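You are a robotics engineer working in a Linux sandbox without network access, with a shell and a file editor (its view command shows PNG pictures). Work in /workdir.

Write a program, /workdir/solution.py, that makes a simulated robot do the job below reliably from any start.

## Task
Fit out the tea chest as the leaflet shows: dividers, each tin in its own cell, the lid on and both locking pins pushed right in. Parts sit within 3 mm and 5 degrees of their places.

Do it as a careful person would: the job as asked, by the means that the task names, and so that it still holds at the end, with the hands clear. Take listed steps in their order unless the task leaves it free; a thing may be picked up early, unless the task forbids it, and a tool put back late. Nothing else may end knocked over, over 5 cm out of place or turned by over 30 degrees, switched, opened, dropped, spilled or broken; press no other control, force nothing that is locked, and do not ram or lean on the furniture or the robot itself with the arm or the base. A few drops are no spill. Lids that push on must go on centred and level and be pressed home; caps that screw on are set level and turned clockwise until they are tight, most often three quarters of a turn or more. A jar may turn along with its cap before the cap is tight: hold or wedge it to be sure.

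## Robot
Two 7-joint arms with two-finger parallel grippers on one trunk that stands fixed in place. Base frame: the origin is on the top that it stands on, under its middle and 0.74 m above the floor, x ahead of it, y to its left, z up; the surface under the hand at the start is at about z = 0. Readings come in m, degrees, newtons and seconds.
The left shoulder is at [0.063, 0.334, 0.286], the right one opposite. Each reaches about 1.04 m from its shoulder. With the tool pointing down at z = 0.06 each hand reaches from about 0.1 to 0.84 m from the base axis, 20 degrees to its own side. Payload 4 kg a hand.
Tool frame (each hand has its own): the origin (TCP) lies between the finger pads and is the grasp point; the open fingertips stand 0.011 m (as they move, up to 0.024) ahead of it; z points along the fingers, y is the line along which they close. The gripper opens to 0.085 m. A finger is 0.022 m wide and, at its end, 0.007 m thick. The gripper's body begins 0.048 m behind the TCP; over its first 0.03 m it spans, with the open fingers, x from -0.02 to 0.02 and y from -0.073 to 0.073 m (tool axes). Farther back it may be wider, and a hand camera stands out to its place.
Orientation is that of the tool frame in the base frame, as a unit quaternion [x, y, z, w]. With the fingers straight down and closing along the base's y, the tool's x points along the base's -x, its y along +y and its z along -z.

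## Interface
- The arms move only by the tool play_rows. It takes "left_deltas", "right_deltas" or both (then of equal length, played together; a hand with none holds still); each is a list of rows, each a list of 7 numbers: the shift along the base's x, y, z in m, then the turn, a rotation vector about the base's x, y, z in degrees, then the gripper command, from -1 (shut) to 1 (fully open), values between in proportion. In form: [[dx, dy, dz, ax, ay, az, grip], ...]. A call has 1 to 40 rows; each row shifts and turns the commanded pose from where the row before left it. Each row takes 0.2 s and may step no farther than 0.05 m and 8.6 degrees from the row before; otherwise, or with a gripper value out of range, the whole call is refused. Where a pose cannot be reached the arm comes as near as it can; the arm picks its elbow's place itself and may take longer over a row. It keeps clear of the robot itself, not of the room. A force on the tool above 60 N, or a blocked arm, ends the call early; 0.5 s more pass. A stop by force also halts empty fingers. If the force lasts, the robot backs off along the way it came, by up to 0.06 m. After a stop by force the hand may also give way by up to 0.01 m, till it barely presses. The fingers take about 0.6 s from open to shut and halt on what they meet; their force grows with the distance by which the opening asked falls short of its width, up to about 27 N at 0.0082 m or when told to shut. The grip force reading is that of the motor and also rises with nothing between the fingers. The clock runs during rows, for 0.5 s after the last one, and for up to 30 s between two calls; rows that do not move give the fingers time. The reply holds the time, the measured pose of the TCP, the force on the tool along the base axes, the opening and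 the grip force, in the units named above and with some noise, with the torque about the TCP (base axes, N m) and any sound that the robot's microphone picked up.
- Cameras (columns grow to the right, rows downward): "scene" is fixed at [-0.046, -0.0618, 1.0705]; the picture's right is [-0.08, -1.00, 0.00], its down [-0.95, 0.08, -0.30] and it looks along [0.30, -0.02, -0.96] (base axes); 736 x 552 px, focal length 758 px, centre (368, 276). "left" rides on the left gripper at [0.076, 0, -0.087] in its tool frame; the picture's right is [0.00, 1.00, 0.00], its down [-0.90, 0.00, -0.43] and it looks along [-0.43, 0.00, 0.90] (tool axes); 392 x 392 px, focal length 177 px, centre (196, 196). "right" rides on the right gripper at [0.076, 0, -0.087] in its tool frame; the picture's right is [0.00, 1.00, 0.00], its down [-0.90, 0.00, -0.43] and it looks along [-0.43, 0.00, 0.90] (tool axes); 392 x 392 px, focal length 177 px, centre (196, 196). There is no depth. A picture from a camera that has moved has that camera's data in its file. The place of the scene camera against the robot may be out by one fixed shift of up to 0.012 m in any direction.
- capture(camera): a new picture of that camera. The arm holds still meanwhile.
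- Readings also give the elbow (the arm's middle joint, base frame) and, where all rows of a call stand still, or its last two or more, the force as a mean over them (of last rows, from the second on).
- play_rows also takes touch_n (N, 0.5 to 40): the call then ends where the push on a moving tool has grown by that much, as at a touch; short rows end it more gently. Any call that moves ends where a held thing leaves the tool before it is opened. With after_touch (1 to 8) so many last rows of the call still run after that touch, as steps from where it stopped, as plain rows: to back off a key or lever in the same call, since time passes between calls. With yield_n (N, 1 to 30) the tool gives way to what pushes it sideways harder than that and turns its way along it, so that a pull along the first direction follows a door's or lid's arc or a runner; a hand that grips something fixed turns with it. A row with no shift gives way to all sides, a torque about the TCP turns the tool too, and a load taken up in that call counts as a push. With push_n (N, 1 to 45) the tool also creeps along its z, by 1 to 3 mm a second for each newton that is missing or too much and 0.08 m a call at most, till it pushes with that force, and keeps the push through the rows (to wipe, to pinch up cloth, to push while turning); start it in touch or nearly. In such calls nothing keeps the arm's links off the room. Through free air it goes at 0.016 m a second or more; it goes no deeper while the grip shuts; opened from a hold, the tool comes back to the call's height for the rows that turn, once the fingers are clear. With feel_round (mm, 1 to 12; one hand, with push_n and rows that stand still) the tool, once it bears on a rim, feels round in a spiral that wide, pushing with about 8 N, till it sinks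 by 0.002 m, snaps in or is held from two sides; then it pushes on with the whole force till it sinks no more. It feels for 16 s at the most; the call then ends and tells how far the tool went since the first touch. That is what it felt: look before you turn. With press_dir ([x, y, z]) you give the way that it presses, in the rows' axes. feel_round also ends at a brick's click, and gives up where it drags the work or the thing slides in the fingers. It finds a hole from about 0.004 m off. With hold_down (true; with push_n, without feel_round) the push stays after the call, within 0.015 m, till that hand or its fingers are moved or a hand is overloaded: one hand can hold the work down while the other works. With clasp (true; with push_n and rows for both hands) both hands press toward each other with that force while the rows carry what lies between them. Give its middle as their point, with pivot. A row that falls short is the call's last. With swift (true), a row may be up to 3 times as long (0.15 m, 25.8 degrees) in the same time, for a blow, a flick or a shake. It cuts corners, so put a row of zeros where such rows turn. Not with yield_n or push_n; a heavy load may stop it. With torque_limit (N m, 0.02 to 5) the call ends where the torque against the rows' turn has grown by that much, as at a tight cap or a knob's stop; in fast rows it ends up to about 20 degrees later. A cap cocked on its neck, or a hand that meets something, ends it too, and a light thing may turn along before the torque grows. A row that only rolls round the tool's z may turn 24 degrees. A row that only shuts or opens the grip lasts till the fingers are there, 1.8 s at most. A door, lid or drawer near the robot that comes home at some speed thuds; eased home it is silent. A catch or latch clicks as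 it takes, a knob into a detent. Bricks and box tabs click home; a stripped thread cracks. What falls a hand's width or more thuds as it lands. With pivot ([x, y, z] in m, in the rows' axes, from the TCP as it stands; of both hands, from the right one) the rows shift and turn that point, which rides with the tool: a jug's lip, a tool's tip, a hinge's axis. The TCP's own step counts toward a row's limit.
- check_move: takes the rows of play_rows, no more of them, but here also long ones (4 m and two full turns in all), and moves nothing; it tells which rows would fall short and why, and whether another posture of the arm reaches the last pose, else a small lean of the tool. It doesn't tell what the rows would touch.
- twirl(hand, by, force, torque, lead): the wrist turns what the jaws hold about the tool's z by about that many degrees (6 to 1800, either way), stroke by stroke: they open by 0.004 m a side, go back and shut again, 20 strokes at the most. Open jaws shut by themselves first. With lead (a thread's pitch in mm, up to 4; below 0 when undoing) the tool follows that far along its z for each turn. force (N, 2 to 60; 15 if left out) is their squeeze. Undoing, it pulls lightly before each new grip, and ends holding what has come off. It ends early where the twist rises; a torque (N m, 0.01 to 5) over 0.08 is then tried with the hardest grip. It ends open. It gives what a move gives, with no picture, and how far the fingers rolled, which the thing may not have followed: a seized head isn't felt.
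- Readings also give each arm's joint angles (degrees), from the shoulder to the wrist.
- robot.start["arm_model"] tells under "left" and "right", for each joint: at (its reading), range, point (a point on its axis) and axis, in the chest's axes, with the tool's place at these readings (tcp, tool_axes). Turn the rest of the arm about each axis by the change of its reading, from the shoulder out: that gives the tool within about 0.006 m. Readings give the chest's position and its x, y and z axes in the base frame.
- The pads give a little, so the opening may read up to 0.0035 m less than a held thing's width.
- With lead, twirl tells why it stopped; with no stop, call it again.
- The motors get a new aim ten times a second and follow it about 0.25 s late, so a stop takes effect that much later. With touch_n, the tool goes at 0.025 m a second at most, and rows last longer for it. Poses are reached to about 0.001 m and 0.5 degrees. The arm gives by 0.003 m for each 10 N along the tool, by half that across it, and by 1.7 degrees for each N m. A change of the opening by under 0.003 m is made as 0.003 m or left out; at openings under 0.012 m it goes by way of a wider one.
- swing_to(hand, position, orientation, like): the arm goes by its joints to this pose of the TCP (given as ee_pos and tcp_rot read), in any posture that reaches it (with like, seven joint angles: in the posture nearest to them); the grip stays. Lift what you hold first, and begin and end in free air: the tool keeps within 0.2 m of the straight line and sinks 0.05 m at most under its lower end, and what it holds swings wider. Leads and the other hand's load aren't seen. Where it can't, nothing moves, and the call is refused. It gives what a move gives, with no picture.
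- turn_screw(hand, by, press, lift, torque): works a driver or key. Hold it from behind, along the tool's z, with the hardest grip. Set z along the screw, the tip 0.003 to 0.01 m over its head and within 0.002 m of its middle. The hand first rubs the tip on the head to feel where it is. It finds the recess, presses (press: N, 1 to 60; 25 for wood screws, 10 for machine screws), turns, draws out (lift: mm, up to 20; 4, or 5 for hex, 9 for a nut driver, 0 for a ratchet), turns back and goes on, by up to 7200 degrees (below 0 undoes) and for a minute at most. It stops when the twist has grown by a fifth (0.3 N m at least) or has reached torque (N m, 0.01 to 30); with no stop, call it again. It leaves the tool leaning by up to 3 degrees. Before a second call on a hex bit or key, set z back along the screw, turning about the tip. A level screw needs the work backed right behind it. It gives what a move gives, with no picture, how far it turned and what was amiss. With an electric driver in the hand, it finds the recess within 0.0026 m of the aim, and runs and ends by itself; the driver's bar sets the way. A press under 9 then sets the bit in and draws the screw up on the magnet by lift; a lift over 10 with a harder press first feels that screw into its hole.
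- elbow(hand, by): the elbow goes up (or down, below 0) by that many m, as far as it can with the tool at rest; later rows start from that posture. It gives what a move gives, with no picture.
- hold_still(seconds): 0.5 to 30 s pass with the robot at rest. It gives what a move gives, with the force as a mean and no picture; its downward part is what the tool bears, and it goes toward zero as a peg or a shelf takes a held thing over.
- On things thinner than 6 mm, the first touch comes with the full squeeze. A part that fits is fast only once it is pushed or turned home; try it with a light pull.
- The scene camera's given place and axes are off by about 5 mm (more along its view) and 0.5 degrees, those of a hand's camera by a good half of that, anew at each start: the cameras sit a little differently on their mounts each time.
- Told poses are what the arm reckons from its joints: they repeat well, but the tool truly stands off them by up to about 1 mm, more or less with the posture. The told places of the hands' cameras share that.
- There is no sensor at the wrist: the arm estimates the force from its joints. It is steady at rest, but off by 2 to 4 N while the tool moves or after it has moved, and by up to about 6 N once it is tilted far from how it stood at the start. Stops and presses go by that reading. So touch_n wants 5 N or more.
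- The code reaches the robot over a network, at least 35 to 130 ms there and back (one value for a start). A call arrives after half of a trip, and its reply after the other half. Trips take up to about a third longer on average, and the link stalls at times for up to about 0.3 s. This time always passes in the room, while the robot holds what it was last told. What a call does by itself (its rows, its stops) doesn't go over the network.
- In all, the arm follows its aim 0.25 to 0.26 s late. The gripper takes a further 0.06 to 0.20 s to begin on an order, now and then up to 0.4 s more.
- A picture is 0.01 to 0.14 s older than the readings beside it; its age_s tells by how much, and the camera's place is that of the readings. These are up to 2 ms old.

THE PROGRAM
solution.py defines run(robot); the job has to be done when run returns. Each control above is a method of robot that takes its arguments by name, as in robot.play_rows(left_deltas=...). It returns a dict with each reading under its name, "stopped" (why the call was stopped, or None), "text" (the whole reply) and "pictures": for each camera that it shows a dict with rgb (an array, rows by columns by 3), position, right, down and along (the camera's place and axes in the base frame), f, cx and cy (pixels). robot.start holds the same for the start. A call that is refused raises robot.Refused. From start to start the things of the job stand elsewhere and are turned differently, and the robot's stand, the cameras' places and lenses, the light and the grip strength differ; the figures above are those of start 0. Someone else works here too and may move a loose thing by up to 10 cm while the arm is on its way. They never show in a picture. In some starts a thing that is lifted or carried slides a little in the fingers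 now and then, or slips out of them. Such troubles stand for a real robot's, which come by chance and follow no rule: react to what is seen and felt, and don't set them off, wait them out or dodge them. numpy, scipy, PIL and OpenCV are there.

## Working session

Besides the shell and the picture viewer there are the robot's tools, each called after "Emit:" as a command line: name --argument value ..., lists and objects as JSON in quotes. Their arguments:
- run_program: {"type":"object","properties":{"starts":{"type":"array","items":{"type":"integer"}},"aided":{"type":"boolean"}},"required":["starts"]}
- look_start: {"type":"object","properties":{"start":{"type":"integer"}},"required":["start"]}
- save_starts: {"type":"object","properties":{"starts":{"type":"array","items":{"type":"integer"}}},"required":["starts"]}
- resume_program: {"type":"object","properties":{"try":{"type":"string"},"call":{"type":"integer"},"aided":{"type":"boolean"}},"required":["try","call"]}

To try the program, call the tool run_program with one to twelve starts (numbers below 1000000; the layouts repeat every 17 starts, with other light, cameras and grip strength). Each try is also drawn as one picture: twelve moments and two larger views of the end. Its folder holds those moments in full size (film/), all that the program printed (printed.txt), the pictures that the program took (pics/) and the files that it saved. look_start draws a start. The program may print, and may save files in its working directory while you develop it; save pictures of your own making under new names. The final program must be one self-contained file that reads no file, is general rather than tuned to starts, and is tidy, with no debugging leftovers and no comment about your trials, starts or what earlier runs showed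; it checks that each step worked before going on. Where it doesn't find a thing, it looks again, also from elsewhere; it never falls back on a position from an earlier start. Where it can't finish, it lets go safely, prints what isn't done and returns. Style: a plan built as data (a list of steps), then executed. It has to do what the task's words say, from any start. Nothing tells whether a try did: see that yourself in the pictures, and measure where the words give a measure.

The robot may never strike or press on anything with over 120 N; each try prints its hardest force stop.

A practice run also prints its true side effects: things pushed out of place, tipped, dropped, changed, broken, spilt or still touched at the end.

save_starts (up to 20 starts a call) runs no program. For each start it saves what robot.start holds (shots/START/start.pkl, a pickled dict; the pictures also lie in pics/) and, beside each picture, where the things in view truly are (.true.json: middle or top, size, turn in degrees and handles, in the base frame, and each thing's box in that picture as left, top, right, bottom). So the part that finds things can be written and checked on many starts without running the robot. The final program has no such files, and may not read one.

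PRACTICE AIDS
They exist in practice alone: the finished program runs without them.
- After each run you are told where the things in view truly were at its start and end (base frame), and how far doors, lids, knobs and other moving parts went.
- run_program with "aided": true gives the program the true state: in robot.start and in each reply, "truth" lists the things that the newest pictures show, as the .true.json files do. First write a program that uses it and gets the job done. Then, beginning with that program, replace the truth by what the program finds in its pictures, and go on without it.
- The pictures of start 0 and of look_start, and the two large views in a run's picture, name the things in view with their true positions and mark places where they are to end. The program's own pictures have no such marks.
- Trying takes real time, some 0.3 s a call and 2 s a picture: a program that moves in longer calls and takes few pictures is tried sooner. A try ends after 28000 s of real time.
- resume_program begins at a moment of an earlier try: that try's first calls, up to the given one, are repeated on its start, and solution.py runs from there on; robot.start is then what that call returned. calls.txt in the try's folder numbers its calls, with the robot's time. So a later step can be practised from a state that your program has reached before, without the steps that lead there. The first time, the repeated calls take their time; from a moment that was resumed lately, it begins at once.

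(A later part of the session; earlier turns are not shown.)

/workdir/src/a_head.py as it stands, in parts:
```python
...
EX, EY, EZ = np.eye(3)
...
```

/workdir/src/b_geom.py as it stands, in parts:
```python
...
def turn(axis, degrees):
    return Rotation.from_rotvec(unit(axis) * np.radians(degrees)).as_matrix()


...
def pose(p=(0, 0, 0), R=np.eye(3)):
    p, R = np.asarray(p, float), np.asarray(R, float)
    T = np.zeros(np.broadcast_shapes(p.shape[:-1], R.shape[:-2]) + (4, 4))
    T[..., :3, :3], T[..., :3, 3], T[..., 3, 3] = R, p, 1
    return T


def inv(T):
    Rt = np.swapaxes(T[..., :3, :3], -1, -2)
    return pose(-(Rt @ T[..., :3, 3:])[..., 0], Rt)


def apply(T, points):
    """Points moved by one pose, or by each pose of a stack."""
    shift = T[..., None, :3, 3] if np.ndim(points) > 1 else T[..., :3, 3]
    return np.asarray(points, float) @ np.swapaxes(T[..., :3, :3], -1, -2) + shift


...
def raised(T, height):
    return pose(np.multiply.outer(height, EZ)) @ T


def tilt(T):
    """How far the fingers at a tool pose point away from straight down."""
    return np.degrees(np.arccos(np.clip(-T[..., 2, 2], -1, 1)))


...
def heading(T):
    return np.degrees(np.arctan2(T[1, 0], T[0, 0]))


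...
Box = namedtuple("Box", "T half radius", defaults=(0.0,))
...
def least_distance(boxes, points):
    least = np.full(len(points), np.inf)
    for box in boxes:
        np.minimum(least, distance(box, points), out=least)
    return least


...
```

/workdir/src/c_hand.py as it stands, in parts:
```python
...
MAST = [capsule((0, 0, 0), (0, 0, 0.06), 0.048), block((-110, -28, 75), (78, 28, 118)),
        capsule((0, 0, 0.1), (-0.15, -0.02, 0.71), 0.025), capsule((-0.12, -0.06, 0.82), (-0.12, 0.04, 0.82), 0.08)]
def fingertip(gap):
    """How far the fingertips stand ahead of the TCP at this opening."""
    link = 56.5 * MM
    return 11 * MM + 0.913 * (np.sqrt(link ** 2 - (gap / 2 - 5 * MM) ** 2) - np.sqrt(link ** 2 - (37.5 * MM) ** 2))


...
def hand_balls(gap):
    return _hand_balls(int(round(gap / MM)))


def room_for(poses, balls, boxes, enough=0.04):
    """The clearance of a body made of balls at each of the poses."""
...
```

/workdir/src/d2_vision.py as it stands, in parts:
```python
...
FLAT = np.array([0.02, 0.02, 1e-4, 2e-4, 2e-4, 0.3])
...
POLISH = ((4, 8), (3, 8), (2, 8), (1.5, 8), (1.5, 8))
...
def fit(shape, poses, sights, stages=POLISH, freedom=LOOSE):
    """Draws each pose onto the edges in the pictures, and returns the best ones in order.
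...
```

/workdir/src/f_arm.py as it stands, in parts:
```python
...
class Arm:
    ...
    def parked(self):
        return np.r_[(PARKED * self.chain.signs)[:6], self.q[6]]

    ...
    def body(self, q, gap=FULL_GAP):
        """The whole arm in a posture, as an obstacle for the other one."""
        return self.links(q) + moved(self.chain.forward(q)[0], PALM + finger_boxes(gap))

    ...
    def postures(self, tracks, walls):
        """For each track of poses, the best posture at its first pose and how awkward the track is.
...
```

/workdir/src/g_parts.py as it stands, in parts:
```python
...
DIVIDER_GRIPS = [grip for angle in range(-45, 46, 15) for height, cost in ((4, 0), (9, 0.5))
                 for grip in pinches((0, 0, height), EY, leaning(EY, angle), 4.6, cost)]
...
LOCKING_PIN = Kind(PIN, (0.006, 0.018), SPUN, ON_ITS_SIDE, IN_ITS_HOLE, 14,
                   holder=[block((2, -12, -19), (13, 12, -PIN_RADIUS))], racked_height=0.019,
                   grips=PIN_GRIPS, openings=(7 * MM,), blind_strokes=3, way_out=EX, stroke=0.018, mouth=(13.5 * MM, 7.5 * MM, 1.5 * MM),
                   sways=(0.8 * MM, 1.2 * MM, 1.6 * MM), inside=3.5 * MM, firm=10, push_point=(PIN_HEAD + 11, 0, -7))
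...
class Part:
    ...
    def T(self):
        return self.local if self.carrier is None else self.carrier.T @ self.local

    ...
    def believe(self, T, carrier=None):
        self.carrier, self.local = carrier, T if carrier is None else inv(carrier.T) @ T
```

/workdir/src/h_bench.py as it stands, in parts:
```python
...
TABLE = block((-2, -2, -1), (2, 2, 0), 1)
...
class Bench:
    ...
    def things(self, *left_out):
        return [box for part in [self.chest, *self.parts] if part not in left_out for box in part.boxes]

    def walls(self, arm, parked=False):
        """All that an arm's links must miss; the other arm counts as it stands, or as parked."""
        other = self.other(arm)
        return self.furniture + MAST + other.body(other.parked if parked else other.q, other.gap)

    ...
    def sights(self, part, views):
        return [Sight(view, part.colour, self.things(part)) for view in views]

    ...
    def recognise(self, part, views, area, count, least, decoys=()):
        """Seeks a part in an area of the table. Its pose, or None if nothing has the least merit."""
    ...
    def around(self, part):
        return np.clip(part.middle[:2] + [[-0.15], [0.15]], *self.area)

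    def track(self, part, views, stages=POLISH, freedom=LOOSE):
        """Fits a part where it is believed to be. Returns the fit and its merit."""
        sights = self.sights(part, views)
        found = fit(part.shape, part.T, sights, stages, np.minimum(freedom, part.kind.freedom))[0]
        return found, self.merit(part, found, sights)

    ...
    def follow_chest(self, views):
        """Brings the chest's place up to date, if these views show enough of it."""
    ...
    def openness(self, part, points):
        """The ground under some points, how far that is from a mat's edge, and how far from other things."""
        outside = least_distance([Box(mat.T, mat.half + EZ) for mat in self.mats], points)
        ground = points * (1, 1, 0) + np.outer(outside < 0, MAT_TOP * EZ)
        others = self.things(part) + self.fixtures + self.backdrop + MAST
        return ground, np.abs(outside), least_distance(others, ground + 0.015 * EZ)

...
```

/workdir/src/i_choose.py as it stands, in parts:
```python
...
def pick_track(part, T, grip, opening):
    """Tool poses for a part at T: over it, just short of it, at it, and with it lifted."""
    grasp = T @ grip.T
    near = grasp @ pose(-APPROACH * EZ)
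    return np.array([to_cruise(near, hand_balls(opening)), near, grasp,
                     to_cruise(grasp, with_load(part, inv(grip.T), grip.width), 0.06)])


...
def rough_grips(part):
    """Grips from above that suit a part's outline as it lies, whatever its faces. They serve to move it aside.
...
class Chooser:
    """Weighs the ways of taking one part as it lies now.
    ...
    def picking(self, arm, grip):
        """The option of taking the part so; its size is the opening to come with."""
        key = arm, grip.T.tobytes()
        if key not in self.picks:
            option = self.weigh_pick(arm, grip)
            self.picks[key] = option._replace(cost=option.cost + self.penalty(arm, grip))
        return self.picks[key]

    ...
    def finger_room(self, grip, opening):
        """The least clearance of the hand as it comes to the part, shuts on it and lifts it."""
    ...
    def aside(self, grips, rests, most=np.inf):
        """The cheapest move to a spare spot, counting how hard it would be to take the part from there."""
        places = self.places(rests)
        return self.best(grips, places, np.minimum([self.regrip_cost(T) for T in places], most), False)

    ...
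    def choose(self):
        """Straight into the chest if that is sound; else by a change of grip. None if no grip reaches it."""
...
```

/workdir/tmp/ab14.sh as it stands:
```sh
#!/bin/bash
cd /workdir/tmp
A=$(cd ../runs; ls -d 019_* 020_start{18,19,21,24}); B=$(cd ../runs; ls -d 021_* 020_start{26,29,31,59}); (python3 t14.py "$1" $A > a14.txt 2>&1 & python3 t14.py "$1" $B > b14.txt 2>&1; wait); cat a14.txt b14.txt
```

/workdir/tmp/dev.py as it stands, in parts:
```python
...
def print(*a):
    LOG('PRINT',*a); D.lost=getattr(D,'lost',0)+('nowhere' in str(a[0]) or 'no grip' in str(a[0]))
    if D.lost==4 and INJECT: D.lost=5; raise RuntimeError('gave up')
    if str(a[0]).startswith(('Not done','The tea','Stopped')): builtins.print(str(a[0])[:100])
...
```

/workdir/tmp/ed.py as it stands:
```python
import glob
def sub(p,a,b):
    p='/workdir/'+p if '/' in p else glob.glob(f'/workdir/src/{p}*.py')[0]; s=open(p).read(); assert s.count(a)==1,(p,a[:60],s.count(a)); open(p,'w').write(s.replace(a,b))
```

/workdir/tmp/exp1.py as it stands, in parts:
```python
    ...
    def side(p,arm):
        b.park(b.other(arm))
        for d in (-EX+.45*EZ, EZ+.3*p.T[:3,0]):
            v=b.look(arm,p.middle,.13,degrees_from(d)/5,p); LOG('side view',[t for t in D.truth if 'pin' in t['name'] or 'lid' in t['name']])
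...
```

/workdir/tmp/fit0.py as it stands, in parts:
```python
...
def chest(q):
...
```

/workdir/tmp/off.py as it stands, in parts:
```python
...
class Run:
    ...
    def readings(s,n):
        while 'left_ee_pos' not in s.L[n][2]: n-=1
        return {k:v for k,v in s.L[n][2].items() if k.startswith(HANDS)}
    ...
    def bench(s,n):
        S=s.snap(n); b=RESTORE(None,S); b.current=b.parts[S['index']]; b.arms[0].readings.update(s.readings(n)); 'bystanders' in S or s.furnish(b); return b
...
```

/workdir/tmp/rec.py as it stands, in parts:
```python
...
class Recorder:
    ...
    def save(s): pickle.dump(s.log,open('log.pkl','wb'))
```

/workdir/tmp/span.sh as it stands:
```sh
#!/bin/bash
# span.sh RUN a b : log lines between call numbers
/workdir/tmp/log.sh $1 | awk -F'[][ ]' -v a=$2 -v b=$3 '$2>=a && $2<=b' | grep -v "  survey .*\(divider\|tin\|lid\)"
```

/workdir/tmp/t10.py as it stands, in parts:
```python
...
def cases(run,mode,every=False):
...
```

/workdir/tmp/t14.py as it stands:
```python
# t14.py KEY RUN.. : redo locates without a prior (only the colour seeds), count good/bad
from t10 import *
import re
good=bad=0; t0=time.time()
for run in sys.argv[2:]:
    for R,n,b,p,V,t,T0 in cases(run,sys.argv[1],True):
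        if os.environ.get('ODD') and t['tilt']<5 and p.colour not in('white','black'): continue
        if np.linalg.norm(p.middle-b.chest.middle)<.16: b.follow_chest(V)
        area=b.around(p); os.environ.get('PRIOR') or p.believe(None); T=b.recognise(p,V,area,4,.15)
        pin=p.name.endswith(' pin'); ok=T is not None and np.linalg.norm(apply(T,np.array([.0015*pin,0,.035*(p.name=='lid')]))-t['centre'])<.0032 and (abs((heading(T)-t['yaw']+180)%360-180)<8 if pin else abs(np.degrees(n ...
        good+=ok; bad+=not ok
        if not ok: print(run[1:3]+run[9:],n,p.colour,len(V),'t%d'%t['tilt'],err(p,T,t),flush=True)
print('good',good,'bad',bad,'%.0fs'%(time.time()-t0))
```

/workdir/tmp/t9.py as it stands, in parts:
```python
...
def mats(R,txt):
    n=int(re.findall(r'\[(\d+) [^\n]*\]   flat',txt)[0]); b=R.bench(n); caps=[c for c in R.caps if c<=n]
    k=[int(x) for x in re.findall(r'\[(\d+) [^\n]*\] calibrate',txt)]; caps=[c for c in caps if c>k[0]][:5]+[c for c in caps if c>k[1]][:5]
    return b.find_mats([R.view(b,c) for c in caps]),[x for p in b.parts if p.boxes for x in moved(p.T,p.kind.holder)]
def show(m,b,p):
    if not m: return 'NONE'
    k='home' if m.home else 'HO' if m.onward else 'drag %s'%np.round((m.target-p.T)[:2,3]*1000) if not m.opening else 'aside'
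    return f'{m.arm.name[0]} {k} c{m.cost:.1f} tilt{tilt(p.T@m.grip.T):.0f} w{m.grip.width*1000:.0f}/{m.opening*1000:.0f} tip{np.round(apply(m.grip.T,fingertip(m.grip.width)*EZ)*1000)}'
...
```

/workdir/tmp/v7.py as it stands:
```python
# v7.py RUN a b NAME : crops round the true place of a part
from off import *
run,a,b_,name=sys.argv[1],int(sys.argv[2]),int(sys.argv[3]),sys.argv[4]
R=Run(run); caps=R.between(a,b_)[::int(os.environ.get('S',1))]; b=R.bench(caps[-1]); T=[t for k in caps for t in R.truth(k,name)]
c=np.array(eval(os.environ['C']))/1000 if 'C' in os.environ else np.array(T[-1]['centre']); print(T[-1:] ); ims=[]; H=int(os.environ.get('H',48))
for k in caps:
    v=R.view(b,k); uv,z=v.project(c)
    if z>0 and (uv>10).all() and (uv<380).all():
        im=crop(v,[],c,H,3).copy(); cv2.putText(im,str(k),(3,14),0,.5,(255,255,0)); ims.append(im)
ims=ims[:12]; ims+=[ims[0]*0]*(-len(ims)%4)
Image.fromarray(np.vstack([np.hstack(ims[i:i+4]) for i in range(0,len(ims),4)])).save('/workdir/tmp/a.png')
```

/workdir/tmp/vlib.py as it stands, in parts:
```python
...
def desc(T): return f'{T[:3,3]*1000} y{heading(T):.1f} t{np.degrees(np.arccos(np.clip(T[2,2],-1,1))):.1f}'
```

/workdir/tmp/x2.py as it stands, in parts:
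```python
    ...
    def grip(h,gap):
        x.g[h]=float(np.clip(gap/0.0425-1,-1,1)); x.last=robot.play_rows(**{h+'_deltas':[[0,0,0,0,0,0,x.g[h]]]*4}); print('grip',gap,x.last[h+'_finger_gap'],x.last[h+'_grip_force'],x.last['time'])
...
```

```bash
cd /workdir/tmp && python3 - <<'EOF'
from ed import sub
sub('d2','FINE_SEARCH = ((8, 300), (6, 200), (4, 100), (3, 40), (2, 16), (1.5, 8))\n','')
sub('h_','return self.track(part, views)[1] > 0.25','return self.track(part, views)[1] > 0.33')
EOF
cat t12.py; ./span.sh 021_start57 780 900 | cut -c1-190 | head -30; ./span.sh 021_start47 840 900 | cut -c1-190 | head -20; C="(525,-34,10)" H=40 python3 v7.py 021_start47 855 880 "left pin"; cp a.png b.png;  python3 v7.py 021_start57 796 806 "left pin"; python3 -c "
from PIL import Image; import numpy as np
a,b=[Image.open(f) for f in ('b.png','a.png')]; c=Image.new('RGB',(max(a.width,b.width),a.height+b.height)); c.paste(a,(0,0)); c.paste(b,(0,a.height)); c.save('a.png')"
```

```text
# choices for dropped parts, offline
from t10 import *
for run in sys.argv[2:]:
    k=0
    for R,n,b,p,V,t,T0 in cases(run,sys.argv[1]):
        k+=1
        if k>int(os.environ.get('N',6)): break
        if np.linalg.norm(p.middle-b.chest.middle)<.16: b.follow_chest(V)
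        T=b.recognise(p,V,b.around(p),4,.15)
        if T is None or np.linalg.norm(T[:3,3]-t['centre'])>.02: continue
        p.believe(T)
        for a in b.arms: a.readings[a.name+'_joint angles']=a.parked
        t0=time.time(); print(run[2:3]+run[9:],n,np.round((T-b.chest.T)[:3,3]*1000).astype(int),'y%.0f t%.0f'%(heading(T),np.degrees(np.arccos(np.clip(T[2,2],-1,1)))),show(Chooser(b,p).choose() or Chooser(b,p,(),.003).choose(),b,p),'%.0fs'%(time.time()-t0),flush=True)
[785 1705s c234]    stop: touch [421.9 -69.2  39.7] F [0.4, 2.0, 0.4] touch 6
[786 1706s c234]   felt: tips 16.7 nominal 16.4
[787 1708s c234] grasped gap 11.6 held-nominal [-0.4  0.  -0.5] | truth d=[-1.  -0.9 -0.2] y93.0 t0
[791 1714s c235]   chest moved [-1.8 -1.7] -0.0 1 views
[792 1717s c235] INJECTED DROP [334.2 233.4  47.7] y89.7 t0.1
[794 1720s c235] RECOVER Slipped('it slipped out of the fingers')
[797 1724s c235] PRINT left pin: it slipped out of the fingers
[805 1740s c236]   chest moved [1.3 1.3] 0.2 2 views
[805 1740s c236] locate [336.5 226.8  12. ] y125.9 t90.0 2 views merit 0.43 | truth d=[ 0.5  0.8 -1. ] y133.0 t90
[805 1740s c239] choose NONE
[805 1740s c242] choose NONE
[805 1740s c242] MAKE ROOM
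[828 1786s c246]   chest moved [-1.   0.1] -0.3 10 views
[828 1786s c251]   survey left pin [336.5 226.8  12. ] y125.9 t90.0
[828 1786s c251]   survey right pin [ 427.2 -136.8   14.8] y-88.2 t0.0
[828 1786s c251]   flat ['[354.2 409.5 -10.6] y-179.9', '[ 332.2 -164.6  -10.5] y3.5']
[828 1786s c254] choose NONE
[828 1786s c254] PRINT left pin: no grip reaches it
[835 1809s c256] locate [336. 227.  12.] y83.4 t90.0 2 views merit 0.45 | truth d=[-0.  1. -1.] y133.0 t90
[835 1809s c259] choose NONE
[835 1809s c262] choose NONE
[835 1809s c262] MAKE ROOM
[860 1872s c272]   survey left pin [336. 227.  12.] y83.4 t90.0
[860 1872s c272]   survey right pin None
[860 1872s c272]   flat ['[354.7 409.4 -10.6] y-180.0', '[ 332.9 -164.4  -10.5] y3.5']
[860 1872s c276] choose NONE
[860 1872s c276] PRINT left pin: no grip reaches it
[868 1902s c277] locate [336.1 226.9  12. ] y108.6 t90.0 2 views merit 0.39 | truth d=[ 0.1  0.9 -1. ] y133.0 t90
[868 1902s c281] choose NONE
[868 1902s c284] choose NONE
[842 1748s c176] locate [ 440.4 -220.    18.8] y-90.1 t0.0 2 views merit 0.42 | truth d=[ 0.4  1.  -0.2] y-90.0 t0
[842 1748s c176] choose right cost 0.9 tilts 0/0 w12 open19 drop0 home=True [333.4 112.4  48.6] y89.2 t0.0 
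[849 1764s c177]    stop: touch [ 440.6 -233.8   40.6] F [-0.3, -0.3, 0.5] touch 6
[850 1765s c177]   felt: tips 17.4 nominal 16.3
[851 1767s c177] grasped gap 11.7 held-nominal [-0.1  0.  -0.2] | truth d=[0.8 0.7 0.7] y-90.0 t0
[854 1774s c177] INJECTED DROP [422.4 -37.  112.5] y3.1 t0.3
[855 1776s c177]    SOUND ['heard: thud']
[856 1778s c177] RECOVER Slipped('it slipped out of the fingers')
[858 1781s c177] PRINT left pin: it slipped out of the fingers
[863 1788s c178]   chest moved [ 0.3 -0.9] -0.1 2 views
[866 1795s c179] locate [525.4 -32.8  15. ] y153.1 t90.0 3 views merit 0.31 | truth d=[0.4 1.2 0. ] y-162.0 t90
[866 1795s c195] choose NONE
[866 1795s c212] choose NONE
[866 1795s c212] MAKE ROOM
[891 1883s c216]   chest moved [ 1.  -0.9] -0.1 10 views
[891 1883s c221]   survey left pin [525.4 -32.8  15. ] y153.1 t90.0
[891 1883s c221]   survey right pin [ 442.2 -165.9   18.8] y90.4 t0.0
[891 1883s c221]   flat ['[379.3 346.6 -10.7] y178.9', '[ 346.7 -242.5  -10.6] y-180.0']
[891 1883s c238] choose NONE
[891 1883s c238] PRINT left pin: no grip reaches it
[{'name': 'locking pin', 'centre': [0.525, -0.034, 0.014], 'size': [0.027, 0.012, 0.012], 'yaw': -162.0, 'tilt': 90, 'foot_top_z': [0.0, 0.027]}]
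[{'name': 'locking pin', 'centre': [0.427, -0.139, 0.019], 'size': [0.027, 0.012, 0.012], 'yaw': -86.0, 'tilt': 0, 'foot_top_z': [0.013, 0.025]}]
```

View /workdir/tmp/a.png

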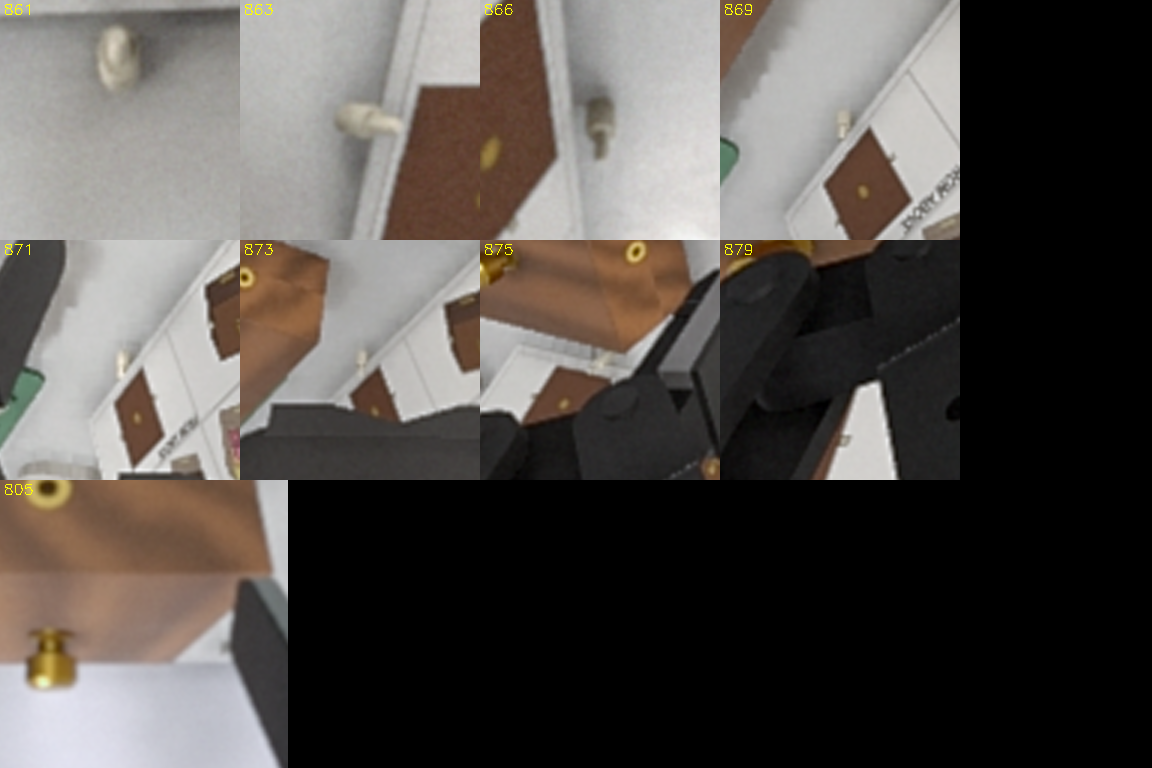

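```bash
cd /workdir/tmp && cat > q12.py <<'EOF'
from t10 import *
for a in sys.argv[1:]:
  for R,n,b,p,V,t,T0 in cases(a.split(':')[0],' pin',True):
    if n!=int(a.split(':')[1]): continue
    b.follow_chest(V); p.believe(b.recognise(p,V,b.around(p),4,.15)); print(desc(inv(b.chest.T)@p.T), desc(inv(b.furniture[-1].T)@p.T))
    for x in b.arms: x.readings[x.name+'_joint angles']=x.parked
    C=Chooser(b,p); G=rough_grips(p); print(len(G),'grips')
    room=np.array([C.finger_room(g,g.width+p.kind.openings[0]) for g in G]); print('room',np.round(np.sort(room)[::-1][:12]*1000,1))
    for g in [g for g,r in zip(G,room) if r>.002][:14]:
        tr=pick_track(p,p.T,g,g.width+.007)
        print(round(g.width*1000),'tilt %.0f'%tilt(p.T@g.T),[(round(x.postures(tr[None],C.walls[x])[1][0],1),round(room_for(tr,hand_balls(g.width+.007),C.walls[x]).min()*1000,1)) for x in b.arms])
    t0=time.time(); print(show(C.choose(),b,p),time.time()-t0)
EOF
python3 q12.py 021_start47:866 021_start57:805
```

```text
[193.92 -47.64  15.  ] y1.1 t90.0 [  71.57 -143.27   16.8 ] y-90.0 t92.6
756 grips
room [5. 5. 5. 5. 5. 5. 5. 5. 5. 5. 5. 5.]
12 tilt 0 [(np.float64(0.0), np.float64(-3.4)), (np.float64(0.0), np.float64(-3.4))]
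12 tilt 0 [(np.float64(0.0), np.float64(-3.4)), (np.float64(0.0), np.float64(-3.4))]
12 tilt 12 [(np.float64(0.0), np.float64(-5.0)), (np.float64(0.0), np.float64(-5.0))]
12 tilt 12 [(np.float64(0.0), np.float64(-5.0)), (np.float64(0.0), np.float64(-5.0))]
12 tilt 12 [(np.float64(0.0), np.float64(-3.5)), (np.float64(0.0), np.float64(-3.5))]
12 tilt 12 [(np.float64(0.0), np.float64(-3.5)), (np.float64(0.0), np.float64(-3.5))]
12 tilt 0 [(np.float64(0.0), np.float64(-3.5)), (np.float64(0.0), np.float64(-3.5))]
12 tilt 0 [(np.float64(0.0), np.float64(-3.5)), (np.float64(0.0), np.float64(-3.5))]
12 tilt 12 [(np.float64(0.0), np.float64(-5.1)), (np.float64(0.0), np.float64(-5.1))]
12 tilt 12 [(np.float64(0.0), np.float64(-5.1)), (np.float64(0.0), np.float64(-5.1))]
12 tilt 12 [(np.float64(0.0), np.float64(-3.6)), (np.float64(0.0), np.float64(-3.6))]
12 tilt 12 [(np.float64(0.0), np.float64(-3.6)), (np.float64(0.0), np.float64(-3.6))]
12 tilt 0 [(np.float64(0.0), np.float64(-3.6)), (np.float64(0.0), np.float64(-3.6))]
12 tilt 0 [(np.float64(0.0), np.float64(-3.6)), (np.float64(0.0), np.float64(-3.6))]
NONE 15.635786533355713
[  0.91 102.41  12.  ] y116.2 t90.0 [   5.67 -238.78  176.17] y90.0 t144.9
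756 grips
room [0. 0. 0. 0. 0. 0. 0. 0. 0. 0. 0. 0.]
NONE 3.294111967086792
```

```bash
cd /workdir/tmp && cat > q13.py <<'EOF'
from t10 import *
for R,n,b,p,V,t,T0 in cases('021_start57',' pin',True):
    if n!=805: continue
    b.follow_chest(V); p.believe(b.recognise(p,V,b.around(p),4,.15)); C=Chooser(b,p); G=rough_grips(p); out=[]
    for g in G:
        T=raised(p.T@g.T,.0018); B=hand_balls(g.width+.007)
        out.append([room_for(T,B,x)*1000 for x in (b.chest.boxes,b.lid.boxes,C.fixtures,C.mats,[TABLE])]+[tilt(T),g.width*1000,*apply(inv(b.chest.T),apply(T,fingertip(g.width)*EZ))*1000,*(b.chest.T[:3,:3].T@T[:3,1])])
    out=np.array(out); print(np.round(out[np.argsort(-out[:,:5].min(1))[:12]],1))
EOF
python3 q13.py
```

```text
[[  1.6   1.6  40.   26.9   5.1  12.   12.    2.  108.6   7.2   1.   -0.2   0. ]
 [  1.6   1.6  40.   26.9   5.1  12.   12.    2.  108.6   7.2  -1.    0.2  -0. ]
 [  0.7  10.2  40.   25.6   3.3  25.   12.    1.7 106.9   7.8   1.   -0.2   0. ]
 [  0.7  10.2  40.   25.6   3.3  25.   12.    1.7 106.9   7.8  -1.    0.2  -0. ]
 [  0.5  15.1  40.   19.7   2.9  40.   12.    1.4 105.1   9.9  -1.    0.2  -0. ]
 [  0.5  15.1  40.   15.6   2.9  40.   12.    1.4 105.1   9.9   1.   -0.2   0. ]
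 [ -0.3  -0.4  40.   28.8   5.1  12.   12.    1.7 106.6   7.2  -1.    0.2  -0. ]
 [ -0.3  -0.4  40.   28.8   5.1  12.   12.    1.7 106.6   7.2   1.   -0.2   0. ]
 [ -1.2   8.2  40.   27.4   3.3  25.   12.    1.4 104.9   7.8  -1.    0.2  -0. ]
 [ -1.2   8.2  40.   27.4   3.3  25.   12.    1.4 104.9   7.8   1.   -0.2   0. ]
 [ -1.4  13.8  40.   20.1   2.9  40.   12.    1.1 103.2   9.9  -1.    0.2  -0. ]
 [ -1.4  13.8  40.   15.6   2.9  40.   12.    1.1 103.2   9.9   1.   -0.2   0. ]]
```

```bash
cd /workdir/tmp && grep -n "def show" -A8 t9.py; python3 - <<'EOF'
from ed import sub
sub('i_','''def rough_grips(part):
    """Grips from above that suit a part's outline as it lies, whatever its faces. They serve to move it aside.

    A grip that is not square to the part turns it as the fingers shut, which is harmless only with a pin.
    """''','''def rough_grips(part, walls):
    """Grips from above that suit a part's outline as it lies, whatever its faces. They serve to move it aside.

    A grip that is not square to the part turns it as the fingers shut. That is harmless only with a pin,
    which may so be taken along walls that have this heading.
    """''')
sub('i_','''        closings += [(turn(EZ, yaw) @ closings[0][0], 2) for yaw in (30, 60, -30, -60)]''',
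'''        closings += [(turn(EZ, walls + yaw) @ EX, 2) for yaw in range(0, 180, 30)]''')
sub('i_','''        return self.aside(rough_grips(part), pose(R=[turn(EY, 35) if on_its_head else part.T[:3, :3]]), 3)''',
'''        grips = rough_grips(part, heading(self.bench.chest.T))
        return self.aside(grips, pose(R=[turn(EY, 35) if on_its_head else part.T[:3, :3]]), 3)''')
sub('i_','''    Grips that have failed count against it. With a squeeze, the fingers may come that much nearer to racks and mats.
    """''','''    Grips that have failed count against it. With a squeeze, the fingers may brush past what stands about.
    """''')
sub('i_','''        self.fixtures, self.mats = ([Box(box.T, box.half - (squeeze, squeeze, 0)) for box in boxes]
                                    for boxes in (bench.fixtures, bench.mats))
        self.walls = {arm: bench.walls(arm, parked=True) for arm in bench.arms}
''','''        self.fixtures, self.mats = narrowed(bench.fixtures, squeeze), narrowed(bench.mats, squeeze)
        self.others = narrowed(bench.things(*[other for other in bench.parts if other.name == part.name]), squeeze / 2)
        self.walls = {arm: bench.walls(arm, parked=True, give=2.3 * squeeze) for arm in bench.arms}
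''')
sub('i_','''        bench, part = self.bench, self.part
        grasp, shut = part.T @ grip.T, hand_balls(grip.width)
        others = bench.things(*[other for other in bench.parts if other.name == part.name])
''','''        part, others = self.part, self.others
        grasp, shut = part.T @ grip.T, hand_balls(grip.width)
''')
sub('b_','''def distance(box, points):''','''def narrowed(boxes, by):
    return [Box(box.T, box.half - (by, by, 0), box.radius) for box in boxes]


def distance(box, points):''')
sub('h_','''    def walls(self, arm, parked=False):
        """All that an arm's links must miss; the other arm counts as it stands, or as parked."""
        other = self.other(arm)
        return self.furniture + MAST + other.body(other.parked if parked else other.q, other.gap)''','''    def walls(self, arm, parked=False, give=0.0):
        """All that an arm must keep well clear of; the other arm counts as it stands, or as parked.

        The furniture is taken to be smaller all round by the give.
        """
        other = self.other(arm)
        furniture = [box._replace(radius=-give) for box in self.furniture]
        return furniture + MAST + other.body(other.parked if parked else other.q, other.gap)''')
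EOF
cat > mc.py <<'EOF'
# mc.py RUN CALL SEED N : random poses of the current part touching something; which have no move?
from t10 import *
R=Run(sys.argv[1]); n=int(sys.argv[2]); rng=np.random.default_rng(int(sys.argv[3])); b=R.bench(n); p=b.current
for x in b.arms: x.readings[x.name+'_joint angles']=x.parked
sh=p.shape; surf=np.c_[sh.edges.points,np.zeros(len(sh.edges.points))]; done=0; kinds={}
rests=[r for r in sh.rests if np.abs(r[2,:3]).max()>.99 and (p.kind.grips is not DIVIDER_GRIPS or abs(r[2,2])<.5)]
while done<int(sys.argv[4]):
    p.believe(None); xy=b.chest.T[:3,3]+np.r_[rng.uniform(-.2,.2),rng.uniform(-.4,.4),0]
    rest=rests[rng.integers(len(rests))]
    if p.kind is LOCKING_PIN and abs(rest[2,0])>.9 and rng.uniform()<.5: continue
    T=pose(xy,turn(EZ,rng.uniform(0,360)))@rest
    g,edge,_=b.openness(p,apply(T,sh.middle)[None]); T=raised(T,g[0,2]+.0003)
    obs={'chest':b.chest.boxes+(b.lid.boxes if b.lid.carrier else []),'things':b.things(p,b.chest),'fixt':b.fixtures,'furn':b.furniture,'mast':MAST,'col':b.arms[0].column+b.arms[1].column,'mat':b.mats if not g[0,2] else []}
    room={k:room_for(raised(T,.0003),surf,v) for k,v in obs.items()}; k=min(room,key=room.get)
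    if not 0<room[k]<.003 or least_distance(b.bystanders,xy[None])[0]<0: continue
    p.believe(T); t0=time.time(); m=Chooser(b,p).choose(); sq=not m; m=m or Chooser(b,p,(),.003).choose(); done+=1
    kinds.setdefault(k,[0,0,0])[0 if m and not sq else 1 if m else 2]+=1
    if not m: print('NONE',k,np.round((T-b.chest.T)[:3,3]*1000).astype(int),'y%.0f up'%heading(T),np.round(T[2,:3]).astype(int),{a:round(v*1000) for a,v in room.items() if v<.039},'%.0fs'%(time.time()-t0),flush=True)
print(kinds,'(plain, squeezed, none)')
EOF
sed -i 's/G=rough_grips(p)/G=rough_grips(p,heading(b.chest.T))/; s/t0=time.time(); print(show(C.choose(),b,p)/t0=time.time(); print(show(C.choose() or Chooser(b,p,(),.003).choose(),b,p)/' q12.py; python3 q12.py 021_start47:866 021_start57:805 | grep -v tilt.*float; (timeout 500 python3 mc.py 021_start57 790 1 45 > a14.txt 2>&1 & timeout 500 python3 mc.py 021_start47 850 2 45 > b14.txt 2>&1; wait); cat a14.txt b14.txt
```

```text
8:def show(m,b,p):
9-    if not m: return 'NONE'
10-    k='home' if m.home else 'HO' if m.onward else 'drag %s'%np.round((m.target-p.T)[:2,3]*1000) if not m.opening else 'aside'
11-    return f'{m.arm.name[0]} {k} c{m.cost:.1f} tilt{tilt(p.T@m.grip.T):.0f} w{m.grip.width*1000:.0f}/{m.opening*1000:.0f} tip{np.round(apply(m.grip.T,fingertip(m.grip.width)*EZ)*1000)}'
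12-if __name__=='__main__':
13-  mode=sys.argv[1]
14-  for run in sys.argv[2:]:
15-    R=Run(run); txt=open(R.dir+'/dev.txt').read(); M,F=mats(R,txt); last=None
16-    for m in re.finditer(r'\[(\d+) [^\n]*\] locate \[(.*?)\] y(\S+) t(\S+) (\d) views',txt):
[193.92 -47.64  15.  ] y1.1 t90.0 [  71.57 -143.27   16.8 ] y-90.0 t92.6
1008 grips
room [5. 5. 5. 5. 5. 5. 5. 5. 5. 5. 5. 5.]
r aside c13.0 tilt40 w12/19 tip[7. 2. 1.] 39.61345434188843
[  0.91 102.41  12.  ] y116.2 t90.0 [   5.67 -238.78  176.17] y90.0 t144.9
1008 grips
room [3.8 3.8 3.6 3.6 3.4 3.4 2.5 2.5 0.  0.  0.  0. ]
NONE 6.631314277648926
NONE fixt [186 279  15] y102 up [-1  0  0] {'fixt': 1, 'furn': 1, 'mat': 37} 36s
NONE fixt [185 160  15] y91 up [-1  0  0] {'fixt': 2, 'furn': 2, 'mat': 36} 37s
NONE mat [ -13 -148   15] y-163 up [-1  0  0] {'fixt': 35, 'mat': 0} 27s
{'mat': [21, 0, 1], 'fixt': [13, 1, 2], 'chest': [6, 0, 0], 'furn': [1, 0, 0]} (plain, squeezed, none)
NONE chest [  66 -101   15] y52 up [-1  0  0] {'chest': 1, 'things': 14, 'mat': 18} 28s
NONE chest [-44 101  15] y-49 up [-1  0  0] {'chest': 1, 'things': 14} 28s
NONE mat [175 247  15] y110 up [-1  0  0] {'fixt': 20, 'furn': 20, 'mat': 0} 27s
{'fixt': [14, 3, 0], 'things': [3, 1, 0], 'mat': [10, 1, 1], 'chest': [7, 2, 2], 'furn': [0, 1, 0]} (plain, squeezed, none)
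```

```bash
cd /workdir/tmp && C="(336,226,12)" H=30 python3 v7.py 021_start57 796 806 "left pin" >/dev/null; cat > q13.py <<'EOF'
from t10 import *
for R,n,b,p,V,t,T0 in cases('021_start57',' pin',True):
    if n!=805: continue
    for x in b.arms: x.readings[x.name+'_joint angles']=x.parked
    b.follow_chest(V); p.believe(b.recognise(p,V,b.around(p),4,.15)); print(p.T[2]); S=b.sights(p,V)
    for T in (p.T,pose(p.T[:3,3]*(1,1,0)+.015*EZ,turn(EY,90))):
        f=fit(p.shape,T,S,POLISH,FLAT if 0 else p.kind.freedom)[0]; print(desc(f.T),f.T[2,0],f[1:])
    p.believe(pose(p.T[:3,3]*(1,1,0)+.015*EZ,turn(EY,90)))
    C=Chooser(b,p); G=[g for g in rough_grips(p,heading(b.chest.T)) if C.finger_room(g,g.width+.007)>.002]
    for g in G: print('tilt %.0f'%tilt(p.T@g.T),[round(C.picking(x,g).cost,1) for x in b.arms],[round(room_for(pick_track(p,p.T,g,.019),hand_balls(.019),C.walls[x]+x.column).min()*1000) for x in b.arms])
EOF
python3 q13.py
```

```text
[1.   0.   0.   0.01]
[336.33 226.41  11.39] y125.3 t89.6 0.9996385883233823 (np.float64(0.47508792510221726), np.float64(131.55649462746385))
[334.97 225.99  18.21] y-86.8 t89.9 -0.9993561193620109 (np.float64(0.20148020880808945), np.float64(142.2427186597256))
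tilt 12 [np.float64(1.6), np.float64(1.3)] [40, 40]
tilt 12 [np.float64(1.6), np.float64(1.7)] [40, 40]
tilt 25 [np.float64(1.9), inf] [40, 40]
tilt 25 [np.float64(2.6), inf] [40, 40]
tilt 40 [np.float64(1.7), inf] [40, 40]
tilt 40 [np.float64(2.5), inf] [40, 40]
tilt 12 [np.float64(2.3), np.float64(1.9)] [40, 40]
tilt 12 [np.float64(2.3), np.float64(2.3)] [40, 40]
tilt 12 [np.float64(1.6), np.float64(1.3)] [40, 40]
tilt 12 [np.float64(1.6), np.float64(1.7)] [40, 40]
tilt 25 [np.float64(1.9), inf] [40, 40]
tilt 25 [np.float64(2.6), inf] [40, 40]
tilt 40 [np.float64(1.7), inf] [40, 40]
tilt 40 [np.float64(2.5), inf] [40, 40]
tilt 12 [np.float64(2.3), np.float64(1.9)] [40, 40]
tilt 12 [np.float64(2.3), np.float64(2.3)] [40, 40]
```

View /workdir/tmp/a.png

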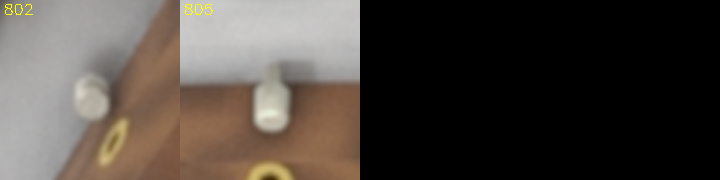

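```bash
cd /workdir/tmp && python3 - <<'EOF'
from ed import sub
sub('i_','''        """Aside as the part lies; but a pin that stands on its head is set down aslant, to fall on its side."""
        part = self.part
        on_its_head = part.kind is LOCKING_PIN and abs(part.T[2, 0]) > 0.7
        grips = rough_grips(part, heading(self.bench.chest.T))
        return self.aside(grips, pose(R=[turn(EY, 35) if on_its_head else part.T[:3, :3]]), 3)''',
'''        """Aside as the part lies; but a pin that stands on end is set down aslant if it can be, to fall over."""
        part = self.part
        grips, rise = rough_grips(part, heading(self.bench.chest.T)), part.T[2, 0]
        on_end = part.kind is LOCKING_PIN and abs(rise) > 0.7
        return (on_end and self.aside(grips, pose(R=[turn(EY, -35 * np.sign(rise))]), 3)
                or self.aside(grips, pose(R=[part.T[:3, :3]]), 3))''')
EOF
python3 q12.py 021_start47:866 021_start57:805 | grep -v tilt.*float; (timeout 500 python3 mc.py 021_start57 790 1 45 > a14.txt 2>&1 & timeout 500 python3 mc.py 021_start47 850 2 45 > b14.txt 2>&1; wait); cat a14.txt b14.txt
```

```text
[193.92 -47.64  15.  ] y1.1 t90.0 [  71.57 -143.27   16.8 ] y-90.0 t92.6
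1008 grips
room [5. 5. 5. 5. 5. 5. 5. 5. 5. 5. 5. 5.]
l aside c11.4 tilt40 w12/19 tip[ 7.  3. -0.] 22.98873281478882
[  0.91 102.41  12.  ] y116.2 t90.0 [   5.67 -238.78  176.17] y90.0 t144.9
1008 grips
room [3.8 3.8 3.6 3.6 3.4 3.4 2.5 2.5 0.  0.  0.  0. ]
r aside c7.9 tilt12 w12/19 tip[-7. -4.  1.] 17.177000522613525
{'mat': [22, 0, 0], 'fixt': [15, 1, 0], 'chest': [6, 0, 0], 'furn': [1, 0, 0]} (plain, squeezed, none)
{'fixt': [15, 2, 0], 'things': [3, 1, 0], 'mat': [12, 0, 0], 'chest': [9, 2, 0], 'furn': [0, 1, 0]} (plain, squeezed, none)
```

```bash
cd /workdir/tmp; grep -h "=====" ../runs/021_start57/dev.txt | tr '\n' ' ' | sed 's/ c[0-9]*\] =====//g'; echo; (timeout 560 python3 mc.py 021_start57 420 1 70 > a14.txt 2>&1 & timeout 560 python3 mc.py 021_start47 140 2 60 > b14.txt 2>&1; wait); cat a14.txt b14.txt
```

```text
[125 334s back long divider [179 475s front long divider [219 563s left short divider [279 680s right short divider [315 753s red tin [393 922s yellow tin [421 977s blue tin [454 1038s green tin [536 1215s orange tin [589 1324s black tin [619 1382s purple tin [648 1435s pink tin [676 1490s white tin [704 1544s lid [761 1651s left pin 
NONE things [-170  246   23] y-24 up [-1  0  0] {'things': 2, 'col': 27, 'mat': 30} 27s
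{'things': [28, 0, 1], 'chest': [13, 0, 0], 'fixt': [13, 0, 0], 'mat': [15, 0, 0]} (plain, squeezed, none)
NONE things [ -17 -324   12] y162 up [0 1 0] {'things': 0, 'fixt': 3} 5s
NONE things [174  46   3] y91 up [0 1 0] {'things': 1, 'fixt': 2, 'furn': 2} 5s
NONE things [-171  376    3] y179 up [0 1 0] {'things': 3, 'col': 8, 'mat': 8} 9s
{'mat': [16, 0, 0], 'chest': [12, 0, 0], 'things': [24, 0, 3], 'fixt': [4, 0, 0], 'col': [1, 0, 0]} (plain, squeezed, none)
```

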